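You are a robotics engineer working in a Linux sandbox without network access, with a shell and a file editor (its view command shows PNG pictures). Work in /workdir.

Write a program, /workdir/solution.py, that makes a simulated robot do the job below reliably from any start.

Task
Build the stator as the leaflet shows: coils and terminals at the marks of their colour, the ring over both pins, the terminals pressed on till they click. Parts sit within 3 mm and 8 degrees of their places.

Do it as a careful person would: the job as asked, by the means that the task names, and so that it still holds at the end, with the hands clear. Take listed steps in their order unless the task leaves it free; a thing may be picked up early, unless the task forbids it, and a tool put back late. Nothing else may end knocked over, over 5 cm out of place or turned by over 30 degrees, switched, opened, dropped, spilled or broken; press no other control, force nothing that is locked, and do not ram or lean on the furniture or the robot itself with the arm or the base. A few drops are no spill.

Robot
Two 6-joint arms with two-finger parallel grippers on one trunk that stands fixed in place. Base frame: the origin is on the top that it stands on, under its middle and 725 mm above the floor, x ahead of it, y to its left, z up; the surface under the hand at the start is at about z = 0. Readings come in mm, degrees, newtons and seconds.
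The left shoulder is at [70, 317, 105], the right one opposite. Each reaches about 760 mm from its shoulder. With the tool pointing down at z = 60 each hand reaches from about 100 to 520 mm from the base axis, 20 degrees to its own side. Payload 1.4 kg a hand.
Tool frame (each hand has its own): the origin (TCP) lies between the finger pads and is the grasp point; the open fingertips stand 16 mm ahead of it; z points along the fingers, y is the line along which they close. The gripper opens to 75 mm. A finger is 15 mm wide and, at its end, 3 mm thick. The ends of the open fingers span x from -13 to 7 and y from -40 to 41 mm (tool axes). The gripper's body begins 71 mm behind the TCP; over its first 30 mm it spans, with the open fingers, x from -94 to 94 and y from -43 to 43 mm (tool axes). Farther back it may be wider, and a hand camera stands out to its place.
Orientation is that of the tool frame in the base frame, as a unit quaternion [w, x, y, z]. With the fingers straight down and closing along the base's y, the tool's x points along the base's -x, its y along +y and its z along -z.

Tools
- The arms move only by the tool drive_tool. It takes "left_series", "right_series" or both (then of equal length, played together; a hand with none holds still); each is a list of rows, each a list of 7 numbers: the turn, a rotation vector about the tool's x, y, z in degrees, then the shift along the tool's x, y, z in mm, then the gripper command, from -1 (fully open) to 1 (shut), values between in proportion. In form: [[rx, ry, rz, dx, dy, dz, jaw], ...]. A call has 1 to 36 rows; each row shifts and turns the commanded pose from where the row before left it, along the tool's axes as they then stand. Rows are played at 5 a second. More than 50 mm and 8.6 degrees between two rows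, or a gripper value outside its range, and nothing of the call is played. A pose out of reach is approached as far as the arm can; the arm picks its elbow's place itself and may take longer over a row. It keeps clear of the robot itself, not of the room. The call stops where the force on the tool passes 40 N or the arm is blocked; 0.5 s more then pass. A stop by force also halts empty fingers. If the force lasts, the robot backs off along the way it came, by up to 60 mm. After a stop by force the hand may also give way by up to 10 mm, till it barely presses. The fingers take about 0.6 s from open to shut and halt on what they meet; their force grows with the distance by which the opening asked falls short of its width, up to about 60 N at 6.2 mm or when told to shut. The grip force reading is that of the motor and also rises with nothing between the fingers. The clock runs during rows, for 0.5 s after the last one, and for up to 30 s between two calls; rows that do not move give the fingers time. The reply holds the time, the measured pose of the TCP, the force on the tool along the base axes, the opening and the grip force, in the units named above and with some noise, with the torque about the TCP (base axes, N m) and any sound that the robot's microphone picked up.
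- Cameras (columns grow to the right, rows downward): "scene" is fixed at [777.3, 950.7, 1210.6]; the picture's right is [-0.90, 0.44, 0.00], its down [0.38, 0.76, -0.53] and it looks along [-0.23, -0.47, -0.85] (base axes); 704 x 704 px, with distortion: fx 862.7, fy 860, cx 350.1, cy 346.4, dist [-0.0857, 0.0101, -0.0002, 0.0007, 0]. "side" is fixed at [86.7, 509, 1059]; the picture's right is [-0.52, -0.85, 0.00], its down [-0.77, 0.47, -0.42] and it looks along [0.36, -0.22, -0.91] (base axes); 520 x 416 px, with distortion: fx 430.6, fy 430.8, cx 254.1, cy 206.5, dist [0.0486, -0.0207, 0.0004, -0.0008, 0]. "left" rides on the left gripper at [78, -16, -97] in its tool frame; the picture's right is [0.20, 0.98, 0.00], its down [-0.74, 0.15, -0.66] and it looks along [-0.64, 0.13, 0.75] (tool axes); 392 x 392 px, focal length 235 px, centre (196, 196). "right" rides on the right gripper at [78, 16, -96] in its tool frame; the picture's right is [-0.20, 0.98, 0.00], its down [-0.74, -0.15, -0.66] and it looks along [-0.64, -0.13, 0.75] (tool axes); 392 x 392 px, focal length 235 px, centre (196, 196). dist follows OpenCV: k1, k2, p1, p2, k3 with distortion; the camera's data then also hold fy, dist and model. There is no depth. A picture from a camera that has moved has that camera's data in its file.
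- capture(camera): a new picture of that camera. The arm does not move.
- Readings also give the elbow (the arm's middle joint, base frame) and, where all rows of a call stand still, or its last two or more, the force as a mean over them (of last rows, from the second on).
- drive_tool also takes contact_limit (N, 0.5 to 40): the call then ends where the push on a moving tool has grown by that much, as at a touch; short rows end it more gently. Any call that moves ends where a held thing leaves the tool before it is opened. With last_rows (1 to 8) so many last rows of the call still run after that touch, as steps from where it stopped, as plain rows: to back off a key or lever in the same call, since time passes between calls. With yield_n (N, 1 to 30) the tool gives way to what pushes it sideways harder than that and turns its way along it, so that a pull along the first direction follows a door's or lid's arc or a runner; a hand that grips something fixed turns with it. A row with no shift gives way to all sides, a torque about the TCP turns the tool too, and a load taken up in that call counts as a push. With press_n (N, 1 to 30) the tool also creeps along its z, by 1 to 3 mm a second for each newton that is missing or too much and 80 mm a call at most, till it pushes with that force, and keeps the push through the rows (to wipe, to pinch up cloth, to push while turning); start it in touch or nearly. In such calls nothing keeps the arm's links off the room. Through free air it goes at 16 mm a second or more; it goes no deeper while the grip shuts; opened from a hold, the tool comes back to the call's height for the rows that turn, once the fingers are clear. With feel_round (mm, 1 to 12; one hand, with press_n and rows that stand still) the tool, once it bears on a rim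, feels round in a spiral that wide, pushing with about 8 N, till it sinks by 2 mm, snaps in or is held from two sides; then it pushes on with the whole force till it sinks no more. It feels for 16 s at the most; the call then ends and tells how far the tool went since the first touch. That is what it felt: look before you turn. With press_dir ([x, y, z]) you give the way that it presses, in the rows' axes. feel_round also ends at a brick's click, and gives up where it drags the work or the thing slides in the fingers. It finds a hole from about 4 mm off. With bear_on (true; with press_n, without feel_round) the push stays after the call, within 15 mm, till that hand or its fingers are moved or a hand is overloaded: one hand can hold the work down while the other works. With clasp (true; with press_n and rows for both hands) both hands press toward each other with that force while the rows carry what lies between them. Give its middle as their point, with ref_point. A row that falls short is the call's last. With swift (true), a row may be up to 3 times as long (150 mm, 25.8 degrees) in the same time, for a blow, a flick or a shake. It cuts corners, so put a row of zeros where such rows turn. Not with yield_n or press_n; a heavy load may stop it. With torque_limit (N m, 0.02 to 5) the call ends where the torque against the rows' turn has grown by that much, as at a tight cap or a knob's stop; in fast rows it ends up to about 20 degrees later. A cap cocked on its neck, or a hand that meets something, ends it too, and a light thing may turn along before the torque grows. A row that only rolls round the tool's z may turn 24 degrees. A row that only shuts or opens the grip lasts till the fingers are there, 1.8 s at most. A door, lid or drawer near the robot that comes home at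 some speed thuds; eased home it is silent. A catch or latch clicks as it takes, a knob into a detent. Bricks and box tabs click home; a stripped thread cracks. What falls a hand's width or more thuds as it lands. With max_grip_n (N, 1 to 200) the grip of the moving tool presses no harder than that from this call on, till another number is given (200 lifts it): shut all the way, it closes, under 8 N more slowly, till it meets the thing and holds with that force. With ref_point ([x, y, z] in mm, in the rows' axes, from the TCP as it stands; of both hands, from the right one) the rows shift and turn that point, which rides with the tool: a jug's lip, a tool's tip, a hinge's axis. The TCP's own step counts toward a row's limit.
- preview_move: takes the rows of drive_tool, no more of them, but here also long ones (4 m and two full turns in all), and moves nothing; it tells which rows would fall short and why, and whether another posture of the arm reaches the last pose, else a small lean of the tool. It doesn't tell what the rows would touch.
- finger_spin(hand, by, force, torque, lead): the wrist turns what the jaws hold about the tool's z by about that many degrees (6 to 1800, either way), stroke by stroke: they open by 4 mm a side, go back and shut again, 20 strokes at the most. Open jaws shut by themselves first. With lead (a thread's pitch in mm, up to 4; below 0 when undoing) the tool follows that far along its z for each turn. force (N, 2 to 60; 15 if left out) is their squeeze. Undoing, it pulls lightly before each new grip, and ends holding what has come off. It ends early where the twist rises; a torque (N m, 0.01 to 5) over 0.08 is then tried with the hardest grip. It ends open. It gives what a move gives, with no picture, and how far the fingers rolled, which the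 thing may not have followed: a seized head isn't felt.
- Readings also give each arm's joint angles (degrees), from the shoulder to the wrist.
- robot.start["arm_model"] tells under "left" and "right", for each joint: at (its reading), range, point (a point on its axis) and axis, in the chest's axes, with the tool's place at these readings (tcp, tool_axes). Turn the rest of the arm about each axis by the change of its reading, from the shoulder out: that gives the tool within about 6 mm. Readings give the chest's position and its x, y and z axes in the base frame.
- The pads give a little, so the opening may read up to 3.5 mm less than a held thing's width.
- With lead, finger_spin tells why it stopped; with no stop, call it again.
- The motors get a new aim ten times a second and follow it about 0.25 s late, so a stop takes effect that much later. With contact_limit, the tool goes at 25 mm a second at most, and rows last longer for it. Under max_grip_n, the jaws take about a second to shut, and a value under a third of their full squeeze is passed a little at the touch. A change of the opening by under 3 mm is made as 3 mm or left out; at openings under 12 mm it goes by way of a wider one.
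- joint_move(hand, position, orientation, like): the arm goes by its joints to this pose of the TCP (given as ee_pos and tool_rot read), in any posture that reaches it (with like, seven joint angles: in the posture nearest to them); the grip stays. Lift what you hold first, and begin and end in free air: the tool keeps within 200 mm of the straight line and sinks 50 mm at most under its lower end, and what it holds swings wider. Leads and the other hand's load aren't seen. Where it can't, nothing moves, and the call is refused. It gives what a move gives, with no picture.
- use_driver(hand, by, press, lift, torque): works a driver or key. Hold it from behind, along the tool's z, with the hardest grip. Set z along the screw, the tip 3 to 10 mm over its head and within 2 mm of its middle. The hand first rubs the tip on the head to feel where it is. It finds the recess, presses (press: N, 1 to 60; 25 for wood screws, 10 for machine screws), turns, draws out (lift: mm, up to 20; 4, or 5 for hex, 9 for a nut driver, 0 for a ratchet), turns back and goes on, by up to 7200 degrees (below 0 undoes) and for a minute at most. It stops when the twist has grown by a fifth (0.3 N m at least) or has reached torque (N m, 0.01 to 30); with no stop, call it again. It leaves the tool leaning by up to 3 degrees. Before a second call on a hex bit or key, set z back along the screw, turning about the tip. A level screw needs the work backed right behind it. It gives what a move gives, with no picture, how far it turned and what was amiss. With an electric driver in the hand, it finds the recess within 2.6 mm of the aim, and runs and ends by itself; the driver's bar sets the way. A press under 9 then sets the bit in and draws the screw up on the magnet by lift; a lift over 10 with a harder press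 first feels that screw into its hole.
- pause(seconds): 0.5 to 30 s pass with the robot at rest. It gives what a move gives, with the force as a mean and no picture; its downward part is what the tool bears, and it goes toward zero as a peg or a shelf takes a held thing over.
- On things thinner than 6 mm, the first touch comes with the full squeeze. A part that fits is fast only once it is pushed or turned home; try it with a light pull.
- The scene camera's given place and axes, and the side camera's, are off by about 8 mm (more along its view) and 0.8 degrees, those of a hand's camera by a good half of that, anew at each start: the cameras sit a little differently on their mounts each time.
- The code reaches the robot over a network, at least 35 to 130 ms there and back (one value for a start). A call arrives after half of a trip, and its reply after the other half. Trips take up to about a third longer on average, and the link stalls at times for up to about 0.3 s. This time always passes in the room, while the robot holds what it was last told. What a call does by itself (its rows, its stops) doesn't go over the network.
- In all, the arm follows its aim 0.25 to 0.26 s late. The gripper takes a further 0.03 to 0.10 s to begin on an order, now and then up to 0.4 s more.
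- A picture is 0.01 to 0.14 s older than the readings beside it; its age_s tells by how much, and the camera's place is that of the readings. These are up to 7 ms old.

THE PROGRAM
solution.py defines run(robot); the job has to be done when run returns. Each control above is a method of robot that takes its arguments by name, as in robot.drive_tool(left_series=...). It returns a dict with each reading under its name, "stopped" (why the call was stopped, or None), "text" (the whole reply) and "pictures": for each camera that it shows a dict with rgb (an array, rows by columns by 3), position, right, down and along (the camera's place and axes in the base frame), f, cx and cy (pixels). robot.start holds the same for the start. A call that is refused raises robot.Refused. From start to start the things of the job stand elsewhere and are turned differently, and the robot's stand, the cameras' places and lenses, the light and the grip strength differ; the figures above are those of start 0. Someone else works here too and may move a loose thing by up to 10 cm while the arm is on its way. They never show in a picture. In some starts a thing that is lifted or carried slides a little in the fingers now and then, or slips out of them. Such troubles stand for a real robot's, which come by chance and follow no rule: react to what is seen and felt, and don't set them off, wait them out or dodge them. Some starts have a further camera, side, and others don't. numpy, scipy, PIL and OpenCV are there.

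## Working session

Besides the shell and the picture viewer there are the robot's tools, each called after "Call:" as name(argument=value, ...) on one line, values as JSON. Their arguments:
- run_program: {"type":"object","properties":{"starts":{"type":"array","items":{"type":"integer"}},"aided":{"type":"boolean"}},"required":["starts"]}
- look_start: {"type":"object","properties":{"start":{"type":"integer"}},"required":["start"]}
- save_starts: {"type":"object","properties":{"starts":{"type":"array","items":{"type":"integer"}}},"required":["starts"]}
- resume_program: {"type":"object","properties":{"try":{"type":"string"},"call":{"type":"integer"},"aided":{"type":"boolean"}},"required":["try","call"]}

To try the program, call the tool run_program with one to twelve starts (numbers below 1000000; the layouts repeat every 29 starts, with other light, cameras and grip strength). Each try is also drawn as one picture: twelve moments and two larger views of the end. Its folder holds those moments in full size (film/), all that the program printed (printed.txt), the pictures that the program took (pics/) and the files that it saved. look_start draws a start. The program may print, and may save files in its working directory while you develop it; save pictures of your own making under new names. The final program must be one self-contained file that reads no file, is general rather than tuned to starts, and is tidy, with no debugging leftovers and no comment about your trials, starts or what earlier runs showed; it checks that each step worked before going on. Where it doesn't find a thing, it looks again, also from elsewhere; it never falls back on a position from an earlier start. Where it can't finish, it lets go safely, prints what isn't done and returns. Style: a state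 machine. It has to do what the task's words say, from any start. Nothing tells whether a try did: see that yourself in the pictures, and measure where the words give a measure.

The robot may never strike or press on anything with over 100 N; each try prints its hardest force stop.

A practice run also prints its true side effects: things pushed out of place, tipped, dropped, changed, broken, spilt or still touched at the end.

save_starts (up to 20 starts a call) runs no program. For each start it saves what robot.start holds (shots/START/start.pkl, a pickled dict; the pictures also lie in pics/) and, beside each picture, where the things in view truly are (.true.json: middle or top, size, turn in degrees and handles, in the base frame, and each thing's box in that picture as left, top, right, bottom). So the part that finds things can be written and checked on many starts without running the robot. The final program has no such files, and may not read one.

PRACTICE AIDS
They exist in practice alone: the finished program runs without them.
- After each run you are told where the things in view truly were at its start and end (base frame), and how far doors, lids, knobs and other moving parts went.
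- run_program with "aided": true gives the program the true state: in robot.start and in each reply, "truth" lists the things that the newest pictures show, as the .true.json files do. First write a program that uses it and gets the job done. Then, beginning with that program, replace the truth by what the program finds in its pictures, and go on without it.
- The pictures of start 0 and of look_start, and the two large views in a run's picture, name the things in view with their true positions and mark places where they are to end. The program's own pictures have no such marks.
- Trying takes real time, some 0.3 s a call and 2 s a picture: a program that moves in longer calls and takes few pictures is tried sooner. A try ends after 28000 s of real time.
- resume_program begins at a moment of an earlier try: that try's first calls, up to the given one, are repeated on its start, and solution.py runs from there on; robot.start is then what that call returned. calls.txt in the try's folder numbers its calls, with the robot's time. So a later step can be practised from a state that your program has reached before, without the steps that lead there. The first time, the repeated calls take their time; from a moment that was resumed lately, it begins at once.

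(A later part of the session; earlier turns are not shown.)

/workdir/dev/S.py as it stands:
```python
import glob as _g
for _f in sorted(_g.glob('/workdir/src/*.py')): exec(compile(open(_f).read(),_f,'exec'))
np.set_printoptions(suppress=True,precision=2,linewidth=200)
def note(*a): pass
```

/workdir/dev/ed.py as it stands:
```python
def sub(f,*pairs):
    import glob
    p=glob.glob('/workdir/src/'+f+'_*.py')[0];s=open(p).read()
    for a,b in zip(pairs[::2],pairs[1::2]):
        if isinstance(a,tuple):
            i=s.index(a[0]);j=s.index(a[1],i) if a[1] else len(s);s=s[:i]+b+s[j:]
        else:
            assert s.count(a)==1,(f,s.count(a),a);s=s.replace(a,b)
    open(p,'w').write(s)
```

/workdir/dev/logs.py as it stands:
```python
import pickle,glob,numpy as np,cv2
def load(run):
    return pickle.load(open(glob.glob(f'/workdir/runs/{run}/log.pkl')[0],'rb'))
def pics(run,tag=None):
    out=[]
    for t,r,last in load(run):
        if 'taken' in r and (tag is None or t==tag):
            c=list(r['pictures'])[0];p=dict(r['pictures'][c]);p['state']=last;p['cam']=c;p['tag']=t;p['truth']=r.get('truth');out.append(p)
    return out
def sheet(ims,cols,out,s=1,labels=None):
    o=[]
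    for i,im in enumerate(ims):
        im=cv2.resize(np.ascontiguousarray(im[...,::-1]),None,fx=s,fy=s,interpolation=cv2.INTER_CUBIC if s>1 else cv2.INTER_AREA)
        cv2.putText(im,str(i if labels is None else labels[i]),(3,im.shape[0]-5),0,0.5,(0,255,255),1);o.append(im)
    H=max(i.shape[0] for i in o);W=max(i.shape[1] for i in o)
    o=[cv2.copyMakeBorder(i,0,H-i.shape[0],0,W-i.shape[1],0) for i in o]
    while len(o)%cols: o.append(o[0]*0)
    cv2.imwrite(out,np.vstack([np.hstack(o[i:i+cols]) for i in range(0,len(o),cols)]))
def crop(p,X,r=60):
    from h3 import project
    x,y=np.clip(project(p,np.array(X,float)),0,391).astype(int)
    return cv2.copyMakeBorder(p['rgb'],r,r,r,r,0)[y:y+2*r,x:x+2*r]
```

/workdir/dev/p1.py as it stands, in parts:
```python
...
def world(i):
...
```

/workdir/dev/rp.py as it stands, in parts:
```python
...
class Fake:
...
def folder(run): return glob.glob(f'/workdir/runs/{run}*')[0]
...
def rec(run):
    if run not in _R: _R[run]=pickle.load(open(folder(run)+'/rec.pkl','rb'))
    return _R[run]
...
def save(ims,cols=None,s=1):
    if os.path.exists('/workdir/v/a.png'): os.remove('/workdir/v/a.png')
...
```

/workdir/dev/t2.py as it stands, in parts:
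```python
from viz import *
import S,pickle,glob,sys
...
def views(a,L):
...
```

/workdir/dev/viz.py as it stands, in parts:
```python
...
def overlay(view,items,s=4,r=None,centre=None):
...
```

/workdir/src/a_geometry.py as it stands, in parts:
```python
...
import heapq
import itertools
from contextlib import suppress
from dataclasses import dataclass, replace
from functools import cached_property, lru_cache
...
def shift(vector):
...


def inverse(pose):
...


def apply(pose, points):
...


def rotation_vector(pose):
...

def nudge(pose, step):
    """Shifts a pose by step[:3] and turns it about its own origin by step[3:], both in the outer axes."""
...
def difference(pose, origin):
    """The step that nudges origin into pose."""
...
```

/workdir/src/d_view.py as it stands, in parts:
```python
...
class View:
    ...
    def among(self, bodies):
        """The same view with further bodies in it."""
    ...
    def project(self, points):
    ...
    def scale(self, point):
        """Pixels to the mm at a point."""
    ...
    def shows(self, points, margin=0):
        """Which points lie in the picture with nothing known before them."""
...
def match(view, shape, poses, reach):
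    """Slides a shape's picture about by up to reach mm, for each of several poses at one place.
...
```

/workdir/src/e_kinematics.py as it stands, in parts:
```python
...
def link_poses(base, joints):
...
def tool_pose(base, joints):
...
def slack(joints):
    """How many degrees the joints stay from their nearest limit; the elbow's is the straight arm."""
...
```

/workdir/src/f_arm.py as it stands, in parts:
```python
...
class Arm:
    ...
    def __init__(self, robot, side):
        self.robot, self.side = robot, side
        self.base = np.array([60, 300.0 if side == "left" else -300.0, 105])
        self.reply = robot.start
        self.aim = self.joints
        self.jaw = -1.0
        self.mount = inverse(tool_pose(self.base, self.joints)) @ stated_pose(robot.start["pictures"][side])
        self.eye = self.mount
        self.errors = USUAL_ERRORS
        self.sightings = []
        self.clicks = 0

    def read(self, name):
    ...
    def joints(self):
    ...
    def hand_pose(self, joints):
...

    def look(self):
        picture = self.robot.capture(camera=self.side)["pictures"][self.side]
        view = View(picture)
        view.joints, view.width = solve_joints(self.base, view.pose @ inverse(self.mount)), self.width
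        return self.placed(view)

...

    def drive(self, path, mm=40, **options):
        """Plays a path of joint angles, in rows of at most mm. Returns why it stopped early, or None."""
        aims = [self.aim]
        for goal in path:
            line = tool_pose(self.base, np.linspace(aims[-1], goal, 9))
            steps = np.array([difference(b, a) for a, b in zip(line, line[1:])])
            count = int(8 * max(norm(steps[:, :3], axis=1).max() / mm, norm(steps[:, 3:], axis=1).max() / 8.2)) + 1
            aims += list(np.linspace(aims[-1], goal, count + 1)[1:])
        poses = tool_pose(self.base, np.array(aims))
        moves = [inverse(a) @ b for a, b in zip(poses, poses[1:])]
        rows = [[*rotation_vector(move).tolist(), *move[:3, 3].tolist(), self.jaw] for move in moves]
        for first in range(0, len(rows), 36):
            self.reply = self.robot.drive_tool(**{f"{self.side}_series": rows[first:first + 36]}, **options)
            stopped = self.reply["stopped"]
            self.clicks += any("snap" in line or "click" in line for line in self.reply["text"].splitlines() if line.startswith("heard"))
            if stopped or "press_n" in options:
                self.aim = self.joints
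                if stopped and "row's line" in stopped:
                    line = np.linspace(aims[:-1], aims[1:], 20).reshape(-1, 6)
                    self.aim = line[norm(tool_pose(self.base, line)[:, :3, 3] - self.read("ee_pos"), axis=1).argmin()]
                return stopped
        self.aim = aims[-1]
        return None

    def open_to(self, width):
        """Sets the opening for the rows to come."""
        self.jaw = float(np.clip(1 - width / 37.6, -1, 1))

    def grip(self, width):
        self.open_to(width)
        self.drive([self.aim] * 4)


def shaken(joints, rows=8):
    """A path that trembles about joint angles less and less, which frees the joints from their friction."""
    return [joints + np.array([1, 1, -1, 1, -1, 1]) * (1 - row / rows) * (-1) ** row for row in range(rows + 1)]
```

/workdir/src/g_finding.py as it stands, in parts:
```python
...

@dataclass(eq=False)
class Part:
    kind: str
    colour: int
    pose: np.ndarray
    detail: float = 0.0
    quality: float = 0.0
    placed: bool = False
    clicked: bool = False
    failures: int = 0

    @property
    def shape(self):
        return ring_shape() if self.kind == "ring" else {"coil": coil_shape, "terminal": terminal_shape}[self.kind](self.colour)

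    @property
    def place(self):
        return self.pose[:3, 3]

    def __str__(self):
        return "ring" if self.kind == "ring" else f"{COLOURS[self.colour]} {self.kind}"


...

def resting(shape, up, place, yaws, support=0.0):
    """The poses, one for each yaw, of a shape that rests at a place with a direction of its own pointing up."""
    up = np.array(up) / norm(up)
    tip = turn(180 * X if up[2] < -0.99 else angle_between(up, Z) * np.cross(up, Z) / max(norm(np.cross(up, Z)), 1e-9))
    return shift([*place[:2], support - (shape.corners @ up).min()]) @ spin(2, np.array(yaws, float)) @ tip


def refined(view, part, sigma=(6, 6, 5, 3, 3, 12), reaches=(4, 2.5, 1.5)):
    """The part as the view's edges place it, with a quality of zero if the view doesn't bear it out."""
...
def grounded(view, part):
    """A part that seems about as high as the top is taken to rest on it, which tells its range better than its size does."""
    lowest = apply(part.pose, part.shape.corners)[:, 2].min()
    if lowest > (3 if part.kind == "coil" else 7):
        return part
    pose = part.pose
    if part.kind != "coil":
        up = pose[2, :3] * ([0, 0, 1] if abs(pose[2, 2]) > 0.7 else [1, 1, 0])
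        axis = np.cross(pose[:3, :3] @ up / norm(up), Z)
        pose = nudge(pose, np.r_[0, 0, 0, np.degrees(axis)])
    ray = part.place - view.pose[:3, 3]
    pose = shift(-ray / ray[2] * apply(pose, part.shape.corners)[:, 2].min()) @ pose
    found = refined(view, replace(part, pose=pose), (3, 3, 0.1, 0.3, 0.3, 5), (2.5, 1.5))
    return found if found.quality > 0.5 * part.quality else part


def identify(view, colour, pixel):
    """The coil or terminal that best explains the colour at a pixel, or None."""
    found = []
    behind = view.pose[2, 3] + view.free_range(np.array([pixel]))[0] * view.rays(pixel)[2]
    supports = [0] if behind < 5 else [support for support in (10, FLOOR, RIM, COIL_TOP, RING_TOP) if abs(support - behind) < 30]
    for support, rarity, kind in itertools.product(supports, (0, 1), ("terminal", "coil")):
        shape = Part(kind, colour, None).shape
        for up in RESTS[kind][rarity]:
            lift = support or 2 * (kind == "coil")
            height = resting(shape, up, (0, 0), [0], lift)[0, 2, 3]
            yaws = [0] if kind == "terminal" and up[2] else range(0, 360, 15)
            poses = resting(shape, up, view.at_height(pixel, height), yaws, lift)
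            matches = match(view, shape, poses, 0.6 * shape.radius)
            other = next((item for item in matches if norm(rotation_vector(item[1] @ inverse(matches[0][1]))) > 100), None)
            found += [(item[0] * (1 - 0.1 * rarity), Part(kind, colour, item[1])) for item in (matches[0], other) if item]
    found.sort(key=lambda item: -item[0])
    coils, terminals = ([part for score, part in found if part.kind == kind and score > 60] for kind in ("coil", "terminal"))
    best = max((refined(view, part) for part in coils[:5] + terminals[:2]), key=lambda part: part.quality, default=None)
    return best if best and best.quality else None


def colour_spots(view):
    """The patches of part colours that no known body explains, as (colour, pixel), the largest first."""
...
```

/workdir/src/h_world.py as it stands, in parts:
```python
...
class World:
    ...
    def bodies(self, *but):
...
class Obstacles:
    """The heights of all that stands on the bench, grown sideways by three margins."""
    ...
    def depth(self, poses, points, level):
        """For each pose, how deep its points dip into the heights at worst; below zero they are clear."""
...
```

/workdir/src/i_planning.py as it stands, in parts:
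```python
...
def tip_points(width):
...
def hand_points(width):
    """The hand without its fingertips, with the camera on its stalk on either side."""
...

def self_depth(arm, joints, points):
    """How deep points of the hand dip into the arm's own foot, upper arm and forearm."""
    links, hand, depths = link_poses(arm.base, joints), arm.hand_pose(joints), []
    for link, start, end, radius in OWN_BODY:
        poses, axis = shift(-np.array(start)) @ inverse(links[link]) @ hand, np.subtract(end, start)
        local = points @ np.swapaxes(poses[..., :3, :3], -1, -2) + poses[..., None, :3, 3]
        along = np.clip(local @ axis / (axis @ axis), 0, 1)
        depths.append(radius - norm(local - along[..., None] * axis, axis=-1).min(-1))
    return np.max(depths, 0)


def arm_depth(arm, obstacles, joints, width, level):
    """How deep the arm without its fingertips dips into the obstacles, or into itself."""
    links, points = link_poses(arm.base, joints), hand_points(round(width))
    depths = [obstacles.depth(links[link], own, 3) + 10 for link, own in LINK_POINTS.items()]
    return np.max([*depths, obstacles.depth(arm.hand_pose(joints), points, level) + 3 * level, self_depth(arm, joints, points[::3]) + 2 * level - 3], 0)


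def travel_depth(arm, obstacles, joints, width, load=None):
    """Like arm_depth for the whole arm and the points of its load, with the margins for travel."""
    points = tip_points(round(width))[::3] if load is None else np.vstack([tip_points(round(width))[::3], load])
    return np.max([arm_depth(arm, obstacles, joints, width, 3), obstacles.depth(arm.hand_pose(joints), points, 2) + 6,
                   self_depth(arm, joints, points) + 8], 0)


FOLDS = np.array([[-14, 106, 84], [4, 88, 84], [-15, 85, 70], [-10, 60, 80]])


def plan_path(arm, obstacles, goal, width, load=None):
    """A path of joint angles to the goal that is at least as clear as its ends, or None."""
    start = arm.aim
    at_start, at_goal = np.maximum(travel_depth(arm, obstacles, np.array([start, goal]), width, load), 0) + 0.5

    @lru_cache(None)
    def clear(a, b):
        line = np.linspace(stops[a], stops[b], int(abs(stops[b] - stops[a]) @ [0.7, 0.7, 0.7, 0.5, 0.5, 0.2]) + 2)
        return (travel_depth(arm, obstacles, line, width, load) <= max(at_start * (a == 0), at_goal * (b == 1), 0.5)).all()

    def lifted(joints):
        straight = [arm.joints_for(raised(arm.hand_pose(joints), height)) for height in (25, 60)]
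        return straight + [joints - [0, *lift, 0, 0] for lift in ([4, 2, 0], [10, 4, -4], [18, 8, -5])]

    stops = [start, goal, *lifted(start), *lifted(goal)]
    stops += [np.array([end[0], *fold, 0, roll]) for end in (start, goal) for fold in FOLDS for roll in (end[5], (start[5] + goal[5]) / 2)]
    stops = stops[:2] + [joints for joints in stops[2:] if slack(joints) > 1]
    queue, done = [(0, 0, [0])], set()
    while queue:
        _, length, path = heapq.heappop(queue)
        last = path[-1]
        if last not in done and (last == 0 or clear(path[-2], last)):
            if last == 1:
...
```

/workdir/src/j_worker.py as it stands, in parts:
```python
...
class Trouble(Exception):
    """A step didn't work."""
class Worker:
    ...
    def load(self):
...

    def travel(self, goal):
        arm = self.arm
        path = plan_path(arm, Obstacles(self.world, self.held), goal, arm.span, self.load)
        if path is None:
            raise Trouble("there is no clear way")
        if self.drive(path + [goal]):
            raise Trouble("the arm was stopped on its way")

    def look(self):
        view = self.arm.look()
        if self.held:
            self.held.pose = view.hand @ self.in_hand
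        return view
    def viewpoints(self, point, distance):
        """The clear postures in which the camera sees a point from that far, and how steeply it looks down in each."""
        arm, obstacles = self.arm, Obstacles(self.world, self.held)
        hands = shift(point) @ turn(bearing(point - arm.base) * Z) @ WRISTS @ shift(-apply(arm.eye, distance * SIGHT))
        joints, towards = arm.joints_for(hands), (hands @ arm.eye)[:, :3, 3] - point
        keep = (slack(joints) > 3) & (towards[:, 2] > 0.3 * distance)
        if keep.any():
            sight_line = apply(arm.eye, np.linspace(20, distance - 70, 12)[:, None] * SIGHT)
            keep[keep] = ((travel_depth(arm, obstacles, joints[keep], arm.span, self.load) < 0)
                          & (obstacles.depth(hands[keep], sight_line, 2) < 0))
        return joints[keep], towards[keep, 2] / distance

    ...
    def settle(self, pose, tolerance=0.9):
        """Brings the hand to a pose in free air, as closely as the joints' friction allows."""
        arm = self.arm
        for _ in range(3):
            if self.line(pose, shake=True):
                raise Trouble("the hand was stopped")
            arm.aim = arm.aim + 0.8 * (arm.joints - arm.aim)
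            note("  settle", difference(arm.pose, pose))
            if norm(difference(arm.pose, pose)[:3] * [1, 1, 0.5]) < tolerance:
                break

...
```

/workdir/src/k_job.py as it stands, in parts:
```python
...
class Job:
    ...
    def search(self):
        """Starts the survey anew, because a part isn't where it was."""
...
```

Call:
run_program(starts=[3], aided=true)

```text
start 3: the program ran to its end; ended at 52 s after 230 calls; force stops 0; side effects: none; picture: runs/019_start3/film.png
truly, at the start (base frame, mm): red coil middle [281.0, -66.0, 31.0], turned -88.0 degrees; red coil middle [386.0, -473.0, 31.0], turned -76.0 degrees; yellow coil middle [283.0, -136.0, 31.0], turned -88.0 degrees; yellow coil middle [290.0, -498.0, 31.0], turned -76.0 degrees; blue coil middle [231.0, -67.0, 31.0], turned -88.0 degrees; blue coil middle [404.0, -541.0, 31.0], turned -76.0 degrees; red coil middle [151.0, -456.0, 26.0], turned -168.0 degrees; red coil middle [233.0, -137.0, 31.0], turned -88.0 degrees; yellow coil middle [355.0, -554.0, 31.0], turned -76.0 degrees; yellow coil middle [427.0, -44.0, 26.0], turned 89.0 degrees; blue coil middle [338.0, -486.0, 31.0], turned -76.0 degrees; blue coil middle [426.0, -151.0, 26.0], turned 1.0 degrees; connection ring middle [363.0, 209.0, 13.0], turned -81.0 degrees; red terminal middle [63.0, -544.0, 8.0], turned -1.0 degrees; yellow terminal middle [339.0, -717.0, 8.0], turned 30.0 degrees; blue terminal middle [403.0, -659.0, 8.0], turned 11.0 degrees
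truly, at the end (base frame, mm): red coil middle [281.0, -66.0, 31.0], turned -88.0 degrees; red coil middle [386.0, -473.0, 31.0], turned -76.0 degrees; yellow coil middle [283.0, -136.0, 31.0], turned -88.0 degrees; yellow coil middle [290.0, -498.0, 31.0], turned -76.0 degrees; blue coil middle [231.0, -67.0, 31.0], turned -88.0 degrees; blue coil middle [404.0, -541.0, 31.0], turned -76.0 degrees; red coil middle [151.0, -456.0, 26.0], turned -168.0 degrees; red coil middle [233.0, -137.0, 31.0], turned -88.0 degrees; yellow coil middle [355.0, -554.0, 31.0], turned -76.0 degrees; yellow coil middle [427.0, -44.0, 26.0], turned 89.0 degrees; blue coil middle [338.0, -486.0, 31.0], turned -76.0 degrees; blue coil middle [426.0, -151.0, 26.0], turned 1.0 degrees; connection ring middle [363.0, 209.0, 13.0], turned -81.0 degrees; red terminal middle [63.0, -544.0, 8.0], turned -1.0 degrees; yellow terminal middle [339.0, -717.0, 8.0], turned 30.0 degrees; blue terminal middle [403.0, -659.0, 8.0], turned 11.0 degrees
```

```bash
cd /workdir; cut -c1-700 runs/019*/log.txt | head -40
```

```text
[4 6s p0] gap [-32. -13. 106.  85.   0.   0.] [ 2.7 -0.3 -1.4 -0.  -0.4  0.1] []
[5 6s p0] jm 0.70 [ 0.7  0.4 -1.   0.2 -0.1  0.2] [] 75.00
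[6 7s p0] jm 0.80 [ 0.1 -0.   0.1 -0.  -0.2  0.2] [] 75.00
[7 8s p0] jm 0.80 [-0.8 -0.2 -1.2 -0.2 -0.1 -0.2] [] 75.00
[8 11s p0] gap [-60.  35.  60.  70.  10.  20.] [-1.8  2.   1.8  0.4  0.4 -0.3] []
[9 12s p0] jm 0.80 [-1.3 -0.1  2.6 -0.1  0.1 -0.3] [] 75.00
[10 16s p0] gap [-70.  45.  35.  70.  10.  20.] [-1.2  2.4  1.6  0.5  0.7 -0.2] []
[11 17s p0] jm 0.80 [-1.4  0.2  2.8 -0.   0.1 -0.3] [] 75.00
[12 21s p0] gap [-30. -10. 100.  80.   0.   0.] [-3.4  0.2 -2.   0.1  0.2  0.2] []
[13 22s p0] jm 0.80 [-1.9  0.2 -0.7  0.1  0.1  0.2] [] 75.00
[14 26s p0] gap [40. 35. 60. 70. 10. 20.] [-3.8 -1.9 -1.4 -0.5  0.2  0. ] []
[15 26s p0] jm 0.80 [-1.8 -0.3  0.5 -0.3 -0.1 -0. ] [] 75.00
[16 31s p0] gap [50. 50. 30. 70. 10. 20.] [-2.9 -0.9  2.  -0.1 -0.  -0.1] []
[17 32s p0] jm 0.80 [-1.3  1.1  4.2  0.3 -0.3 -0.1] [] 75.00
[18 36s p0] gap [20.  0. 90. 80.  0.  0.] [-3.6 -2.  -1.3 -0.1  0.6 -0.5] []
[19 37s p0] jm 0.80 [-2.1 -0.8 -0.5 -0.1  0.4 -0.3] [] 75.00
[20 40s p0] gap [ 56. -31. 140.  68. -48.  41.] [ 1.5  2.4 -0.5  0.4 -0.   0.2] []
[21 40s p0] {'stopped': None, 'text': "right hand would fall short: row 7, 8, 9, 10, 11, 12, 13, 14, 15, 16, 17, 18, 19, 20, 21, 22, 23, 24 (row 7: the arm would meet the robot's body; short by 3.0 mm and 7.0 degrees; another posture of the arm reaches the last pose)", 'right hand would fall short': "row 7, 8, 9, 10, 11, 12, 13, 14, 15, 16, 17, 18, 19, 20, 21, 22, 23, 24 (row 7: the arm would meet the robot's body; short by 3.0 mm and 7.0 degrees; another posture of the arm reaches the last pose)", 'truth': [{'name': 'red coil', 'centre': [281.0, -66.0, 31.0], 'size': [35.0, 33.0, 51.0], 'yaw': -88.0, 'tilt': 0, 'foot_top_z': [5.0, 56.0]}, {'name': 'red coil', 'centre': [386.0, -473.0, 31.0]
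[22 40s p0] {'stopped': None, 'text': 'every row is in reach', 'every row is in reach': '', 'truth': [{'name': 'red coil', 'centre': [281.0, -66.0, 31.0], 'size': [35.0, 33.0, 51.0], 'yaw': -88.0, 'tilt': 0, 'foot_top_z': [5.0, 56.0]}, {'name': 'red coil', 'centre': [386.0, -473.0, 31.0], 'size': [35.0, 33.0, 51.0], 'yaw': -76.0, 'tilt': 0, 'foot_top_z': [5.0, 56.0]}, {'name': 'yellow coil', 'centre': [283.0, -136.0, 31.0], 'size': [35.0, 33.0, 51.0], 'yaw': -88.0, 'tilt': 0, 'foot_top_z': [5.0, 56.0]}, {'name': 'yellow coil', 'centre': [290.0, -498.0, 31.0], 'size': [35.0, 33.0, 51.0], 'yaw': -76.0, 'tilt': 0, 'foot_top_z': [5.0, 56.0]}, {'name': 'blue coil', 'centre': [231.0, -67.0, 31.0],
[23 43s p0] gap [20.  0. 90. 80.  0.  0.] [-1.8 -0.7 -0.1 -0.3 -0.2  0.2] []
[230 43s p0] end real 46 cpu 1
```

```bash
cd /workdir/dev; cat > x.py <<'E'
from rp import *
D=pickle.load(open(folder('019')+'/prev.pkl','rb'));arm=Arm(Fake(rec('019'),0,0),'right');print(len(D))
good=[];bad=[]
for path,t in D:
    m=re.search(r'\(row (\d+): ([^;]*)',t)
    k=int(m[1]) if m else len(path)
    good+=list(path[1:k])
    if m: bad.append((path[k],m[2]))
good=np.array(good);pts=hand_points(75)
sd=lambda j:self_depth(arm,j,np.vstack([pts,tip_points(75)[::3]]))
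print('good',np.percentile(sd(good),[50,90,95,99,100]))
def each(j):
    links,hand=link_poses(arm.base,j),arm.hand_pose(j);o=[]
    P=np.vstack([pts,tip_points(75)[::3]])
    for link,a,b,r in OWN_BODY:
        l=apply(shift(-np.array(a))@inverse(links[link])@hand,P);ax=np.subtract(b,a);al=np.clip(l@ax/(ax@ax),0,1);d=r-norm(l-al[:,None]*ax,axis=1);o+=[round(d.max()),P[d.argmax()].round()]
    return o
for j,t in sorted(bad,key=lambda b:sd(b[0])):
    W=np.vstack([apply(arm.hand_pose(j),pts)]+[apply(link_poses(arm.base,j)[l],p) for l,p in LINK_POINTS.items()]);k=norm(W[:,:2],axis=1).argmin()
    print(j.round(),*each(j),'trunk',W[k].round(),t[-12:])
print(each(np.linspace([56,-31,140,68,-48,41.],[25,-30,124,69,-30,-103],25)[7]))
E
python3 x.py | cut -c1-200 | head -70
```

```text
207
good [-39.78 -38.55 -35.68 -11.66  30.9 ]
[ 75. -22. 137.  34.  24. -52.] -114 [  78.  -30. -117.] -112 [  78.  -30. -117.] -70 [ -10.    0. -190.] trunk [  8. -12. 141.] robot's body
[ 76. -11. 121.  61.  23. -55.] -124 [  8. -62. -65.] -118 [  8. -62. -65.] -56 [ -20.  -24. -190.] trunk [ 12. -15. 177.] robot's body
[92. -3. 95. 75.  6. 30.] -153 [ 90.  30. -88.] -102 [  95.   30. -100.] -44 [ -20.   24. -190.] trunk [ -6.  -5. 243.] robot's body
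[ 91.  -3.  98.  78.   4. -74.] -175 [  1. -60. -45.] -149 [  8. -62. -65.] -43 [ -44.  -34. -190.] trunk [ -3.  -2. 237.] robot's body
[-104.    8.  123.   78.   -1.  -63.] -54 [  2. -40.  16.] -56 [  6. -58. -40.] -42 [ -20.  -24. -190.] trunk [  22. -335.  341.] robot's body
[ 98.   0.  90.  80.   0. -23.] -162 [ 90. -30. -88.] -91 [  95.  -30. -100.] -41 [ -20.  -24. -190.] trunk [  5.   1. 380.] robot's body
[ 99.   0.  90.  80.   0. -22.] -162 [ 90. -30. -88.] -90 [  95.  -30. -100.] -41 [ -10.    0. -190.] trunk [ -1.  -0. 380.] robot's body
[100.   0.  90.  80.   0. -22.] -162 [ 90. -30. -88.] -90 [  95.  -30. -100.] -41 [ -10.    0. -190.] trunk [ -4.  -1. 380.] robot's body
[ 95.   0.  90.  80.   0. -23.] -163 [ 90. -30. -88.] -92 [  95.  -30. -100.] -41 [ -20.  -24. -190.] trunk [  0.   2. 258.] robot's body
[ 99.   0.  90.  80.   0. -22.] -162 [ 90. -30. -88.] -90 [  95.  -30. -100.] -41 [ -10.    0. -190.] trunk [ -2.  -0. 380.] robot's body
[  95.    0.   90.   80.    0. -114.] -201 [-92. -62. -65.] -157 [-92. -62. -65.] -41 [ -68.  -24. -190.] trunk [  1.  -2. 288.] robot's body
[ 99.   0.  90.  80.   0. -21.] -161 [ 90. -30. -88.] -90 [  95.  -30. -100.] -41 [ -10.    0. -190.] trunk [ -1.  -0. 380.] robot's body
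[105.   0.  90.  80.   0.  69.] -197 [  6.  58. -40.] -158 [  8.  62. -65.] -41 [ -44.   34. -190.] trunk [  7.   3. 359.] robot's body
[ 97.   0.  90.  80.   0. -69.] -197 [  6. -58. -40.] -158 [  8. -62. -65.] -41 [ -44.  -34. -190.] trunk [ -3.   1. 359.] robot's body
[ 97.   0.  90.  80.   0. -20.] -161 [ 90. -30. -88.] -89 [  95.  -30. -100.] -41 [ -10.    0. -190.] trunk [ -6.   0. 359.] robot's body
[ 96.   0.  90.  80.   0. -65.] -195 [  6. -58. -40.] -156 [  8. -62. -65.] -41 [ -20.  -24. -190.] trunk [  2.   2. 359.] robot's body
[100.   0.  90.  80.   0.  70.] -197 [  6.  58. -40.] -158 [  8.  62. -65.] -41 [ -44.   34. -190.] trunk [ -6.  -1. 380.] robot's body
[100.   0.  90.  80.   0.  63.] -194 [  6.  58. -40.] -155 [  8.  62. -65.] -40 [ -20.   24. -190.] trunk [ -5.  -0. 380.] robot's body
[95.  0. 90. 80.  0. 27.] -165 [ 90.  30. -88.] -95 [  95.   30. -100.] -40 [ -20.   24. -190.] trunk [  1.  -5. 288.] robot's body
[103.   0.  90.  80.   0.  63.] -194 [  6.  58. -40.] -154 [  8.  62. -65.] -40 [ -20.   24. -190.] trunk [ -6.  -3. 437.] robot's body
[101.   0.  90.  80.   0.  63.] -194 [  6.  58. -40.] -154 [  8.  62. -65.] -40 [ -20.   24. -190.] trunk [  0.   2. 418.] robot's body
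[104.   0.  90.  80.   0.  62.] -193 [  6.  58. -40.] -154 [  8.  62. -65.] -40 [ -20.   24. -190.] trunk [  2.  -1. 380.] robot's body
[ 96.   0.  90.  80.   0. -62.] -193 [  6. -58. -40.] -154 [  8. -62. -65.] -40 [ -20.  -24. -190.] trunk [ -3.   1. 359.] robot's body
[ 99.   0.  90.  80.   0. -73.] -200 [  6. -58. -40.] -161 [  8. -62. -65.] -40 [ -44.  -34. -190.] trunk [  5.   2. 380.] robot's body
[ 92.   0.  90.  80.   0. -75.] -201 [  6. -58. -40.] -162 [  8. -62. -65.] -40 [ -44.  -34. -190.] trunk [-14.   2. 252.] robot's body
[97.  0. 90. 80.  0. 30.] -168 [ 90.  30. -88.] -100 [  95.   30. -100.] -40 [ -20.   24. -190.] trunk [ -5.   0. 359.] robot's body
[102.   0.  90.  80.   0.  60.] -193 [  6.  58. -40.] -153 [  8.  62. -65.] -40 [ -20.   24. -190.] trunk [ -3.   1. 418.] robot's body
[ 97.   0.  90.  80.   0. -75.] -201 [  6. -58. -40.] -162 [  1. -62. -70.] -40 [ -44.  -34. -190.] trunk [ -6.   0. 359.] robot's body
[100.   0.  90.  80.   0. -76.] -201 [  6. -58. -40.] -162 [  1. -62. -70.] -40 [ -44.  -34. -190.] trunk [ -0.   2. 380.] robot's body
[ 94.   0.  90.  80.   0. -58.] -192 [  6. -58. -40.] -153 [  8. -62. -65.] -39 [ -20.  -24. -190.] trunk [  8.  -0. 378.] robot's body
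[103.   0.  90.  80.   0.  77.] -202 [  1.  60. -45.] -163 [  1.  62. -70.] -39 [ -44.   34. -190.] trunk [ -3.   1. 380.] robot's body
[100.   0.  90.  80.   0. -78.] -202 [  1. -60. -45.] -164 [  1. -62. -70.] -39 [ -44.  -34. -190.] trunk [ -0.   2. 380.] robot's body
[ 94.   0.  90.  80.   0. -57.] -192 [  6. -58. -40.] -153 [  8. -62. -65.] -39 [ -20.  -24. -190.] trunk [  5.  -7. 287.] robot's body
[96.  0. 90. 80.  0. 12.] -159 [ 90.  30. -88.] -86 [  95.   30. -100.] -39 [ -10.    0. -190.] trunk [  2.   0. 307.] robot's body
[ 99.   0.  90.  80.   0. -12.] -159 [ 90. -30. -88.] -86 [  95.  -30. -100.] -39 [ -10.    0. -190.] trunk [ -4.  -1. 362.] robot's body
[98.  0. 90. 80.  0. 11.] -159 [ 90.  30. -88.] -86 [  95.   30. -100.] -39 [ -10.    0. -190.] trunk [ 10.   4. 380.] robot's body
[ 95.   0.  90.  80.   0. -35.] -174 [ 90. -30. -88.] -108 [  95.  -30. -100.] -39 [ -20.  -24. -190.] trunk [  5.  -1. 378.] robot's body
[101.   0.  90.  80.   0.   9.] -160 [ 90.  30. -88.] -87 [  95.   30. -100.] -39 [ -10.    0. -190.] trunk [ -3.   2. 380.] robot's body
[ 95.   0.  90.  80.   0. -54.] -191 [  6. -58. -40.] -147 [  90.  -30. -112.] -39 [ -20.  -24. -190.] trunk [  6.  -1. 378.] robot's body
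[101.   0.  90.  80.   0. -81.] -205 [  1. -60. -45.] -166 [  1. -62. -70.] -39 [ -44.  -34. -190.] trunk [  1.   2. 418.] robot's body
[102.   0.  90.  80.   0. -82.] -205 [  1. -60. -45.] -167 [  1. -62. -70.] -39 [ -44.  -34. -190.] trunk [ -3.   1. 418.] robot's body
[97.  0. 90. 80.  0. -8.] -160 [ 90. -30. -88.] -87 [  95.  -30. -100.] -39 [ -10.    0. -190.] trunk [  1.  -1. 361.] robot's body
[100.   0.  90.  80.   0.  -8.] -160 [ 90. -30. -88.] -87 [  95.  -30. -100.] -39 [ -10.    0. -190.] trunk [  8.  -0. 437.] robot's body
[97.  0. 90. 80.  0. 37.] -177 [ 90.  30. -88.] -112 [  95.   30. -100.] -39 [ -20.   24. -190.] trunk [ -3.   1. 359.] robot's body
[101.   0.  90.  80.   0.  83.] -206 [ -9.  60. -45.] -167 [-13.  62. -70.] -39 [ -44.   34. -190.] trunk [ -1.   1. 418.] robot's body
[94.  0. 90. 80.  0. 38.] -177 [ 90.  30. -88.] -112 [  95.   30. -100.] -39 [ -20.   24. -190.] trunk [  9.  -0. 378.] robot's body
[ 92.   0.  90.  80.   0. -39.] -179 [ 90. -30. -88.] -115 [  95.  -30. -100.] -39 [ -20.  -24. -190.] trunk [  0.   1. 233.] robot's body
[98.  0. 90. 80.  0. 48.] -191 [  6.  58. -40.] -134 [  90.   30. -112.] -39 [ -20.   24. -190.] trunk [-10.  -1. 325.] robot's body
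[96.  0. 90. 80.  0. 48.] -191 [  6.  58. -40.] -134 [  90.   30. -112.] -39 [ -20.   24. -190.] trunk [ -1.   1. 359.] robot's body
[97.  0. 90. 80.  0. 42.] -183 [ 90.  30. -88.] -120 [  95.   30. -100.] -39 [ -20.   24. -190.] trunk [  0.   0. 343.] robot's body
[ 92.   0.  90.  80.   0. -42.] -184 [ 90. -30. -88.] -122 [  95.  -30. -100.] -39 [ -20.  -24. -190.] trunk [ -1.  -1. 197.] robot's body
[ 93.   0.  90.  80.   0. -43.] -185 [ 90. -30. -88.] -122 [  95.  -30. -100.] -39 [ -20.  -24. -190.] trunk [ -4.   3. 233.] robot's body
[103.   0.  90.  80.   0.  89.] -208 [-40.  60. -45.] -169 [-42.  62. -70.] -39 [ -44.   34. -190.] trunk [ -7.   1. 380.] robot's body
[-18.  13. 138.  68. -24.  44.] -30 [  1.  60. -45.] -29 [  8.  62. -65.] -48 [ -10.    0. -190.] trunk [ 125. -291.  343.] robot's body
[-123.  -10.  135.   76.    8.  -87.] -23 [-60. -60. -45.] -19 [-60. -60. -45.] -42 [ -44.  -34. -190.] trunk [  40. -258.  365.] robot's body
[-114.  -16.  135.   82.   30.  111.] -20 [  1.  60. -45.] -16 [  1.  60. -45.] -34 [ -68.   24. -190.] trunk [  44. -237.  359.] robot's body
[ 68. -10. 144.  59.  39. -20.] -29 [ 66. -30. -88.] -12 [  90.  -30. -112.] -54 [ -20.   24. -190.] trunk [ 47. -57.  97.] robot's body
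[-100.  -30.  139.   70.   18.   63.] -10 [  8.  62. -65.] -7 [  8.  62. -65.] -46 [ -44.   34. -190.] trunk [  40. -181.  333.] robot's body
[ 72. -16. 151.  61. -40.  33.] -7 [  1.  62. -70.] -10 [  1.  62. -70.] -51 [ -10.    0. -190.] trunk [  95. -105.  237.] robot's body
[  8. -35. 145.  40.   8.   8.] -6 [  90.   30. -112.] -2 [  90.   30. -112.] -72 [ -20.   24. -190.] trunk [  49. -261.  308.] robot's body
[-97.   5. 136.  83.  12. -65.] -3 [-31. -46. -14.] -2 [-36. -51. -25.] -35 [ -20.  -24. -190.] trunk [  29. -321.  345.] robot's body
[-75.   2. 144.  78. -36.  58.] -1 [-85.  62. -60.] -2 [-71.  62. -60.] -40 [ -20.   24. -190.] trunk [  60. -300.  339.] robot's body
[ 55. -12. 144.  53. -44. -48.] 0 [  95.  -30. -100.] -6 [  90.  -30. -112.] -57 [ -44.  -34. -190.] trunk [ 136. -124.  262.] robot's body
[ 51. -13. 139.  81. -35. -83.] -4 [  6. -58. -40.] 0 [  8. -62. -65.] -38 [ -68.  -24. -190.] trunk [  69. -160.   82.] robot's body
[ 22.   1. 138.  79.  21. -36.] -2 [  6. -58. -40.] 0 [  1. -60. -45.] -39 [ -10.    0. -190.] trunk [ 100. -151.  190.] robot's body
[-60.  -2. 136.  82.  25. -27.] -3 [  6. -58. -40.] 1 [  6. -58. -40.] -35 [ -10.    0. -190.] trunk [  84. -285.  345.] robot's body
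[-31.  12. 138.  60. -35.   6.] -11 [ 90.  30. -88.] 1 [  95.   30. -100.] -52 [ -20.  -24. -190.] trunk [ 122. -304.  343.] robot's body
[ 76. -16. 145.  69. -33. 101.] -1 [-92.  62. -65.] 1 [-92.  62. -65.] -47 [ -20.   24. -190.] trunk [ 82. -92. 261.] robot's body
```

```bash
cd /workdir/dev; python3 - <<'E'
from ed import sub
sub('a','import itertools\n','import itertools\nimport re\n')
sub('f','''        self.sightings = []
        self.clicks = 0
''','''        self.sightings, self.barred = [], []
        self.clicks = 0
        self.adrift = False
''',
('    def drive(self, path, mm=40','    def open_to'),'''    def drive(self, path, mm=40, **options):
        """Plays a path of joint angles, in rows of at most mm. Returns why it stopped early, or None."""
        aims = [self.aim]
        for goal in path:
            line = tool_pose(self.base, np.linspace(aims[-1], goal, 9))
            steps = np.array([difference(b, a) for a, b in zip(line, line[1:])])
            count = int(8 * max(norm(steps[:, :3], axis=1).max() / mm, norm(steps[:, 3:], axis=1).max() / 8.2)) + 1
            aims += list(np.linspace(aims[-1], goal, count + 1)[1:])
        for first in range(0, len(aims) - 1, 36):
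            stopped = self.play(np.array(aims[first:first + 37]), options)
            if stopped:
                return stopped
        return None

    def play(self, aims, options):
        """Plays one call's rows from the first aim on, unless the robot would keep its arm from one of them."""
        poses = tool_pose(self.base, aims)
        rows = [[*rotation_vector(move).tolist(), *move[:3, 3].tolist(), self.jaw] for move in inverse(poses[:-1]) @ poses[1:]]
        series = {f"{self.side}_series": rows}
        short = np.ptp(aims, axis=0).max() > 3 and re.search(r"fall short: row (\\d+)", self.robot.preview_move(**series)["text"])
        if short:
            self.barred.append(aims[int(short[1])])
            return "a posture is barred"
        self.reply = self.robot.drive_tool(**series, **options)
        lines = self.reply["text"].splitlines()
        self.clicks += any("snap" in line or "click" in line for line in lines if line.startswith("heard"))
        stopped = self.reply["stopped"] or next((line for line in lines if "out of reach" in line), None)
        self.aim = aims[-1]
        if stopped or "press_n" in options:
            self.aim, self.adrift = self.joints, True
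        if stopped and "row's line" in stopped:
            line = np.linspace(aims[:-1], aims[1:], 20).reshape(-1, 6)
            self.aim = line[norm(tool_pose(self.base, line)[:, :3, 3] - self.read("ee_pos"), axis=1).argmin()]
        return stopped

    def anchor(self):
        """Rows go on from the robot's own aim. Where that isn't known exactly, a move to the spot sets it anew."""
        if self.adrift:
            pose = tool_pose(self.base, self.aim)
            with suppress(self.robot.Refused):
                self.reply = self.robot.joint_move(hand=self.side, position=pose[:3, 3].tolist(), like=self.read("joint angles").tolist(),
                                                   orientation=np.roll(Rotation.from_matrix(pose[:3, :3]).as_quat(), 1).tolist())
                self.adrift = False

''')
sub('i',('def self_depth','def arm_depth'),'''def self_depth(arm, joints, points):
    """How deep points of the hand dip into the arm's own foot, upper arm and forearm; barred postures count as such too."""
    links, hand, depths = link_poses(arm.base, joints), arm.hand_pose(joints), []
    for link, start, end, radius in OWN_BODY:
        poses, axis = shift(-np.array(start)) @ inverse(links[link]) @ hand, np.subtract(end, start)
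        local = points @ np.swapaxes(poses[..., :3, :3], -1, -2) + poses[..., None, :3, 3]
        along = np.clip(local @ axis / (axis @ axis), 0, 1)
        depths.append(radius - norm(local - along[..., None] * axis, axis=-1).min(-1))
    return np.max(depths + [20 - 4 * norm((joints - barred) * [1, 1, 1, 0.5, 0.5, 0.3], axis=-1) for barred in arm.barred], 0)


''',
('def arm_depth','FOLDS ='),'''def arm_depth(arm, obstacles, joints, width, level):
    """How deep the arm without its fingertips dips into the obstacles, or into itself."""
    links, points = link_poses(arm.base, joints), hand_points(round(width))
    depths = [obstacles.depth(links[link], own, 3) + 10 for link, own in LINK_POINTS.items()]
    depths += [obstacles.depth(arm.hand_pose(joints), points, level) + 3 * level, self_depth(arm, joints, points[::3]) + 2 * level - 3]
    return np.max(depths, 0)


def front_points(width, load):
    return np.vstack([tip_points(round(width))[::3], *([] if load is None else [load])])


def travel_depths(arm, obstacles, joints, width, load):
    """How deep the arm and the points of its load dip into each of the margins that are kept in travel, along the last axis."""
    hand, links, front, rest = arm.hand_pose(joints), link_poses(arm.base, joints), front_points(width, load), hand_points(round(width))
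    depths = [obstacles.depth(hand, points, level) + 14 for points in (front, rest) for level in (1, 2, 3)]
    depths += [obstacles.depth(links[link], own, 3) + 14 for link, own in LINK_POINTS.items()]
    return np.stack([*depths, self_depth(arm, joints, np.vstack([front, rest[::3]])) + 22], -1)


def flying_height(arm, joints, width, load):
    return (arm.hand_pose(joints)[..., 2, :] @ np.c_[front_points(width, load), np.ones(len(front_points(width, load)))].T).min(-1)


# A height that clears even the parts that aren't known, and the shoulder, elbow and wrist angles of some high postures.
CRUISE = 68
''',
('    start = arm.aim\n    at_start','    def lifted'),'''    start = arm.aim
    ends = np.array([start, goal])
    end_depths, end_heights = travel_depths(arm, obstacles, ends, width, load).clip(0), flying_height(arm, ends, width, load)
    end_places = arm.hand_pose(ends)[:, None, :2, 3]

    @lru_cache(None)
    def clear(a, b):
        line = np.linspace(stops[a], stops[b], int(abs(stops[b] - stops[a]) @ [0.7, 0.7, 0.7, 0.5, 0.5, 0.2]) + 2)
        slopes = end_heights[:, None] + 0.5 * norm(arm.hand_pose(line)[:, :2, 3] - end_places, axis=-1) - 5
        return ((flying_height(arm, line, width, load) > slopes.min(0).clip(None, CRUISE)).all()
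                and (travel_depths(arm, obstacles, line, width, load) < np.maximum(end_depths[0] * (a == 0), end_depths[1] * (b == 1)) + leeway).all())

''',
'def plan_path(arm, obstacles, goal, width, load=None):','def plan_path(arm, obstacles, goal, width, load, leeway):',
'"""A path of joint angles to the goal that is at least as clear as its ends, or None."""','"""A path of joint angles to the goal that is as clear as its ends but for the leeway, or None."""',
'for height in (25, 60)]','for height in (25, 55, 90)]')
sub('j',('    def travel','    def look(self)'),'''    def travel(self, goal):
        arm, obstacles = self.arm, Obstacles(self.world, self.held)
        arm.anchor()
        for leeway in (1, 1, 4, 8):
            path, barred = plan_path(arm, obstacles, goal, arm.span, self.load, leeway), len(arm.barred)
            if path and not self.drive(path + [goal]):
                return
            if path and len(arm.barred) == barred:
                raise Trouble("the arm was stopped on its way")
        raise Trouble("there is no clear way")

''',
'keep = (slack(joints) > 3) & (towards[:, 2] > 0.3 * distance)','keep = (slack(joints) > 3) & (towards[:, 2] > 0.3 * distance) & (flying_height(arm, joints, arm.span, self.load) > CRUISE)',
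'(travel_depth(arm, obstacles, joints[keep], arm.span, self.load) < 0)','(travel_depths(arm, obstacles, joints[keep], arm.span, self.load).max(-1) < 0)',
'arm.aim = arm.aim + 0.8 * (arm.joints - arm.aim)','arm.aim, arm.adrift = arm.aim + 0.8 * (arm.joints - arm.aim), True')
sub('g','''    def __str__(self):''','''    @property
    def sure(self):
        """Whether enough of its edges were found to trust its kind and pose."""
        return self.placed or self.quality > SURE_LENGTHS[self.kind] * max(self.sharpness, 0.7)

    def __str__(self):''',
'''    detail: float = 0.0
    quality: float = 0.0
''','''    sharpness: float = 0.0
    quality: float = 0.0
    fresh: bool = True
''','@dataclass(eq=False)\nclass Part:','SURE_LENGTHS = {"coil": 45, "terminal": 28, "ring": 100}\n\n\n@dataclass(eq=False)\nclass Part:')
E
sed -i 's/sharpness/detail/g' ../src/g_finding.py; grep -n "detail" ../src/*.py | cut -c1-170
```

```text
../src/g_finding.py:70:    detail: float = 0.0
../src/g_finding.py:88:        return self.placed or self.quality > SURE_LENGTHS[self.kind] * max(self.detail, 0.7)
../src/g_finding.py:111:    return replace(part, pose=pose, detail=view.scale(pose[:3, 3]), quality=sound * length * share * agreement)
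../src/g_finding.py:178:    return best if best and best.quality > 100 * best.detail else None
../src/h_world.py:16:        self.seen, self.green, self.blue, self.detail = np.zeros((4, *cells.shape[:2]), np.float32)
../src/h_world.py:30:            if part is focus or (scale > max(0.6, 0.8 * part.detail) and shown > 0.8):
../src/h_world.py:31:                self.update(part, self.track(own, part, part is focus or scale > 1.2 * part.detail))
../src/h_world.py:58:            part.kind, part.pose, part.detail, part.quality = found.kind, found.pose, found.detail, found.quality
../src/h_world.py:76:        detail = looks[..., 2] * view.focal[0] * np.sqrt(abs(offsets[..., 2]) / norm(offsets, axis=-1) ** 3)
../src/h_world.py:77:        self.detail = np.maximum(self.detail, detail)
../src/h_world.py:78:        self.seen += detail ** 3
../src/h_world.py:79:        self.green += detail ** 3 * looks[..., 0]
../src/h_world.py:80:        self.blue += detail ** 3 * looks[..., 1]
../src/j_worker.py:212:        part.pose, part.detail = shift(stroke) @ part.pose, 0.0
../src/k_job.py:136:            point = world.cells.reshape(-1, 3)[cv2.GaussianBlur(hints * ramp(world.detail, 0.9, 0.6), (0, 0), 7).argmax()]
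../src/k_job.py:146:        self.world.detail[:] = 0
../src/k_job.py:188:        if part.detail < 1.2:
../src/k_job.py:320:        self.part, part.placed, part.detail = part, False, 0.0
../src/k_job.py:382:            part.detail, part.failures = 0.0, part.failures + 1
```

```bash
cd /workdir/dev; python3 - <<'E'
from ed import sub
sub('g',('    @property\n    def sure','    def __str__'),'','    fresh: bool = True\n','    sure: bool = False\n',
'SURE_LENGTHS = {"coil": 45, "terminal": 28, "ring": 100}\n\n\n','',
'''    return replace(part, pose=pose, detail=view.scale(pose[:3, 3]), quality=sound * length * share * agreement)
''','''    detail, quality = view.scale(pose[:3, 3]), sound * length * share * agreement
    return replace(part, pose=pose, detail=detail, quality=quality, sure=quality > SURE_LENGTHS[part.kind] * max(detail, 0.7))


def tipped(view, part):
    """The part, tipped and turned step by step until its picture fits best; it may lean on something."""
    pose, turns = part.pose, np.vstack([np.zeros(6), np.eye(6)[3:], -np.eye(6)[3:]])
    for step in (20, 20, 12, 12, 6):
        pose = match(view, part.shape, [nudge(pose, step * way) for way in turns], 6)[0][1]
    return refined(view, replace(part, pose=pose), (6, 6, 8, 10, 10, 12), (6, 4, 4, 2.5, 2.5, 1.5))
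''',
'''

def resting(''','''
# How many mm of a part's edges must be found to trust its kind and pose.
SURE_LENGTHS = {"coil": 45, "terminal": 28, "ring": 100}


def resting(''',
'''    return best if best and best.quality else None


def colour_spots''','''    if coils and not best.sure and view.scale(coils[0].place) > 0.8:
        best = max([best, *(tipped(view, part) for part in coils[:6])], key=lambda part: part.quality)
    return best if best and best.quality else None


def colour_spots''',
'''    if lowest > (3 if part.kind == "coil" else 7):''','''    if lowest > (3 if part.kind == "coil" else 7) or part.kind == "coil" and part.detail > 1.2:''',
'return best if best and best.quality > 100 * best.detail else None','return best if best and best.sure else None')
sub('h','''            part.kind, part.pose, part.detail, part.quality = found.kind, found.pose, found.detail, found.quality''',
'''            part.kind, part.pose, part.detail, part.quality, part.sure = found.kind, found.pose, found.detail, found.quality, found.sure''')
E
cat > x.py <<'E'
from rp import *
import time
ims=[]
def test(run,ps,place,col,snap):
    job=pickle.load(open(glob.glob(folder(run)+f'/snap_{snap}_*')[0],'rb'));V=views(job.arm,rec(run))
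    for p in ps:
        v=V[p]
        if not hasattr(v,'joints'): continue
        near=[q for q in job.world.parts if norm(q.place-place)<30 and not q.placed]
        own=v.among(job.world.bodies(*near))
        if not own.shows(np.array([place],float),20)[0] or v.scale(place)<0.8: continue
        t=time.time();f=identify(own,col,v.project(place))
        print(p,'%.1fs'%(time.time()-t),f and (str(f),f.place.round(1),f.pose[2,:3].round(2),round(f.quality/f.detail),round(f.detail,2)))
        ims.append(overlay(own,[(f.shape,f.pose)] if f else [],3,50,place))
test('018_start3',range(88,135),np.array([409,-163,23.]),BLUE,331)
test('018_start0',[64,68,69],np.array([588,320,31.]),YELLOW,193)
save(ims[:20],5)
E
python3 x.py
```

```text
Traceback (most recent call last):
  File "/workdir/dev/x.py", line 15, in <module>
    test('018_start3',range(88,135),np.array([409,-163,23.]),BLUE,331)
    ~~~~^^^^^^^^^^^^^^^^^^^^^^^^^^^^^^^^^^^^^^^^^^^^^^^^^^^^^^^^^^^^^^
  File "/workdir/dev/x.py", line 5, in test
    job=pickle.load(open(glob.glob(folder(run)+f'/snap_{snap}_*')[0],'rb'));V=views(job.arm,rec(run))
                         ~~~~~~~~~~~~~~~~~~~~~~~~~~~~~~~~~~~~~~~~^^^
IndexError: list index out of range
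```

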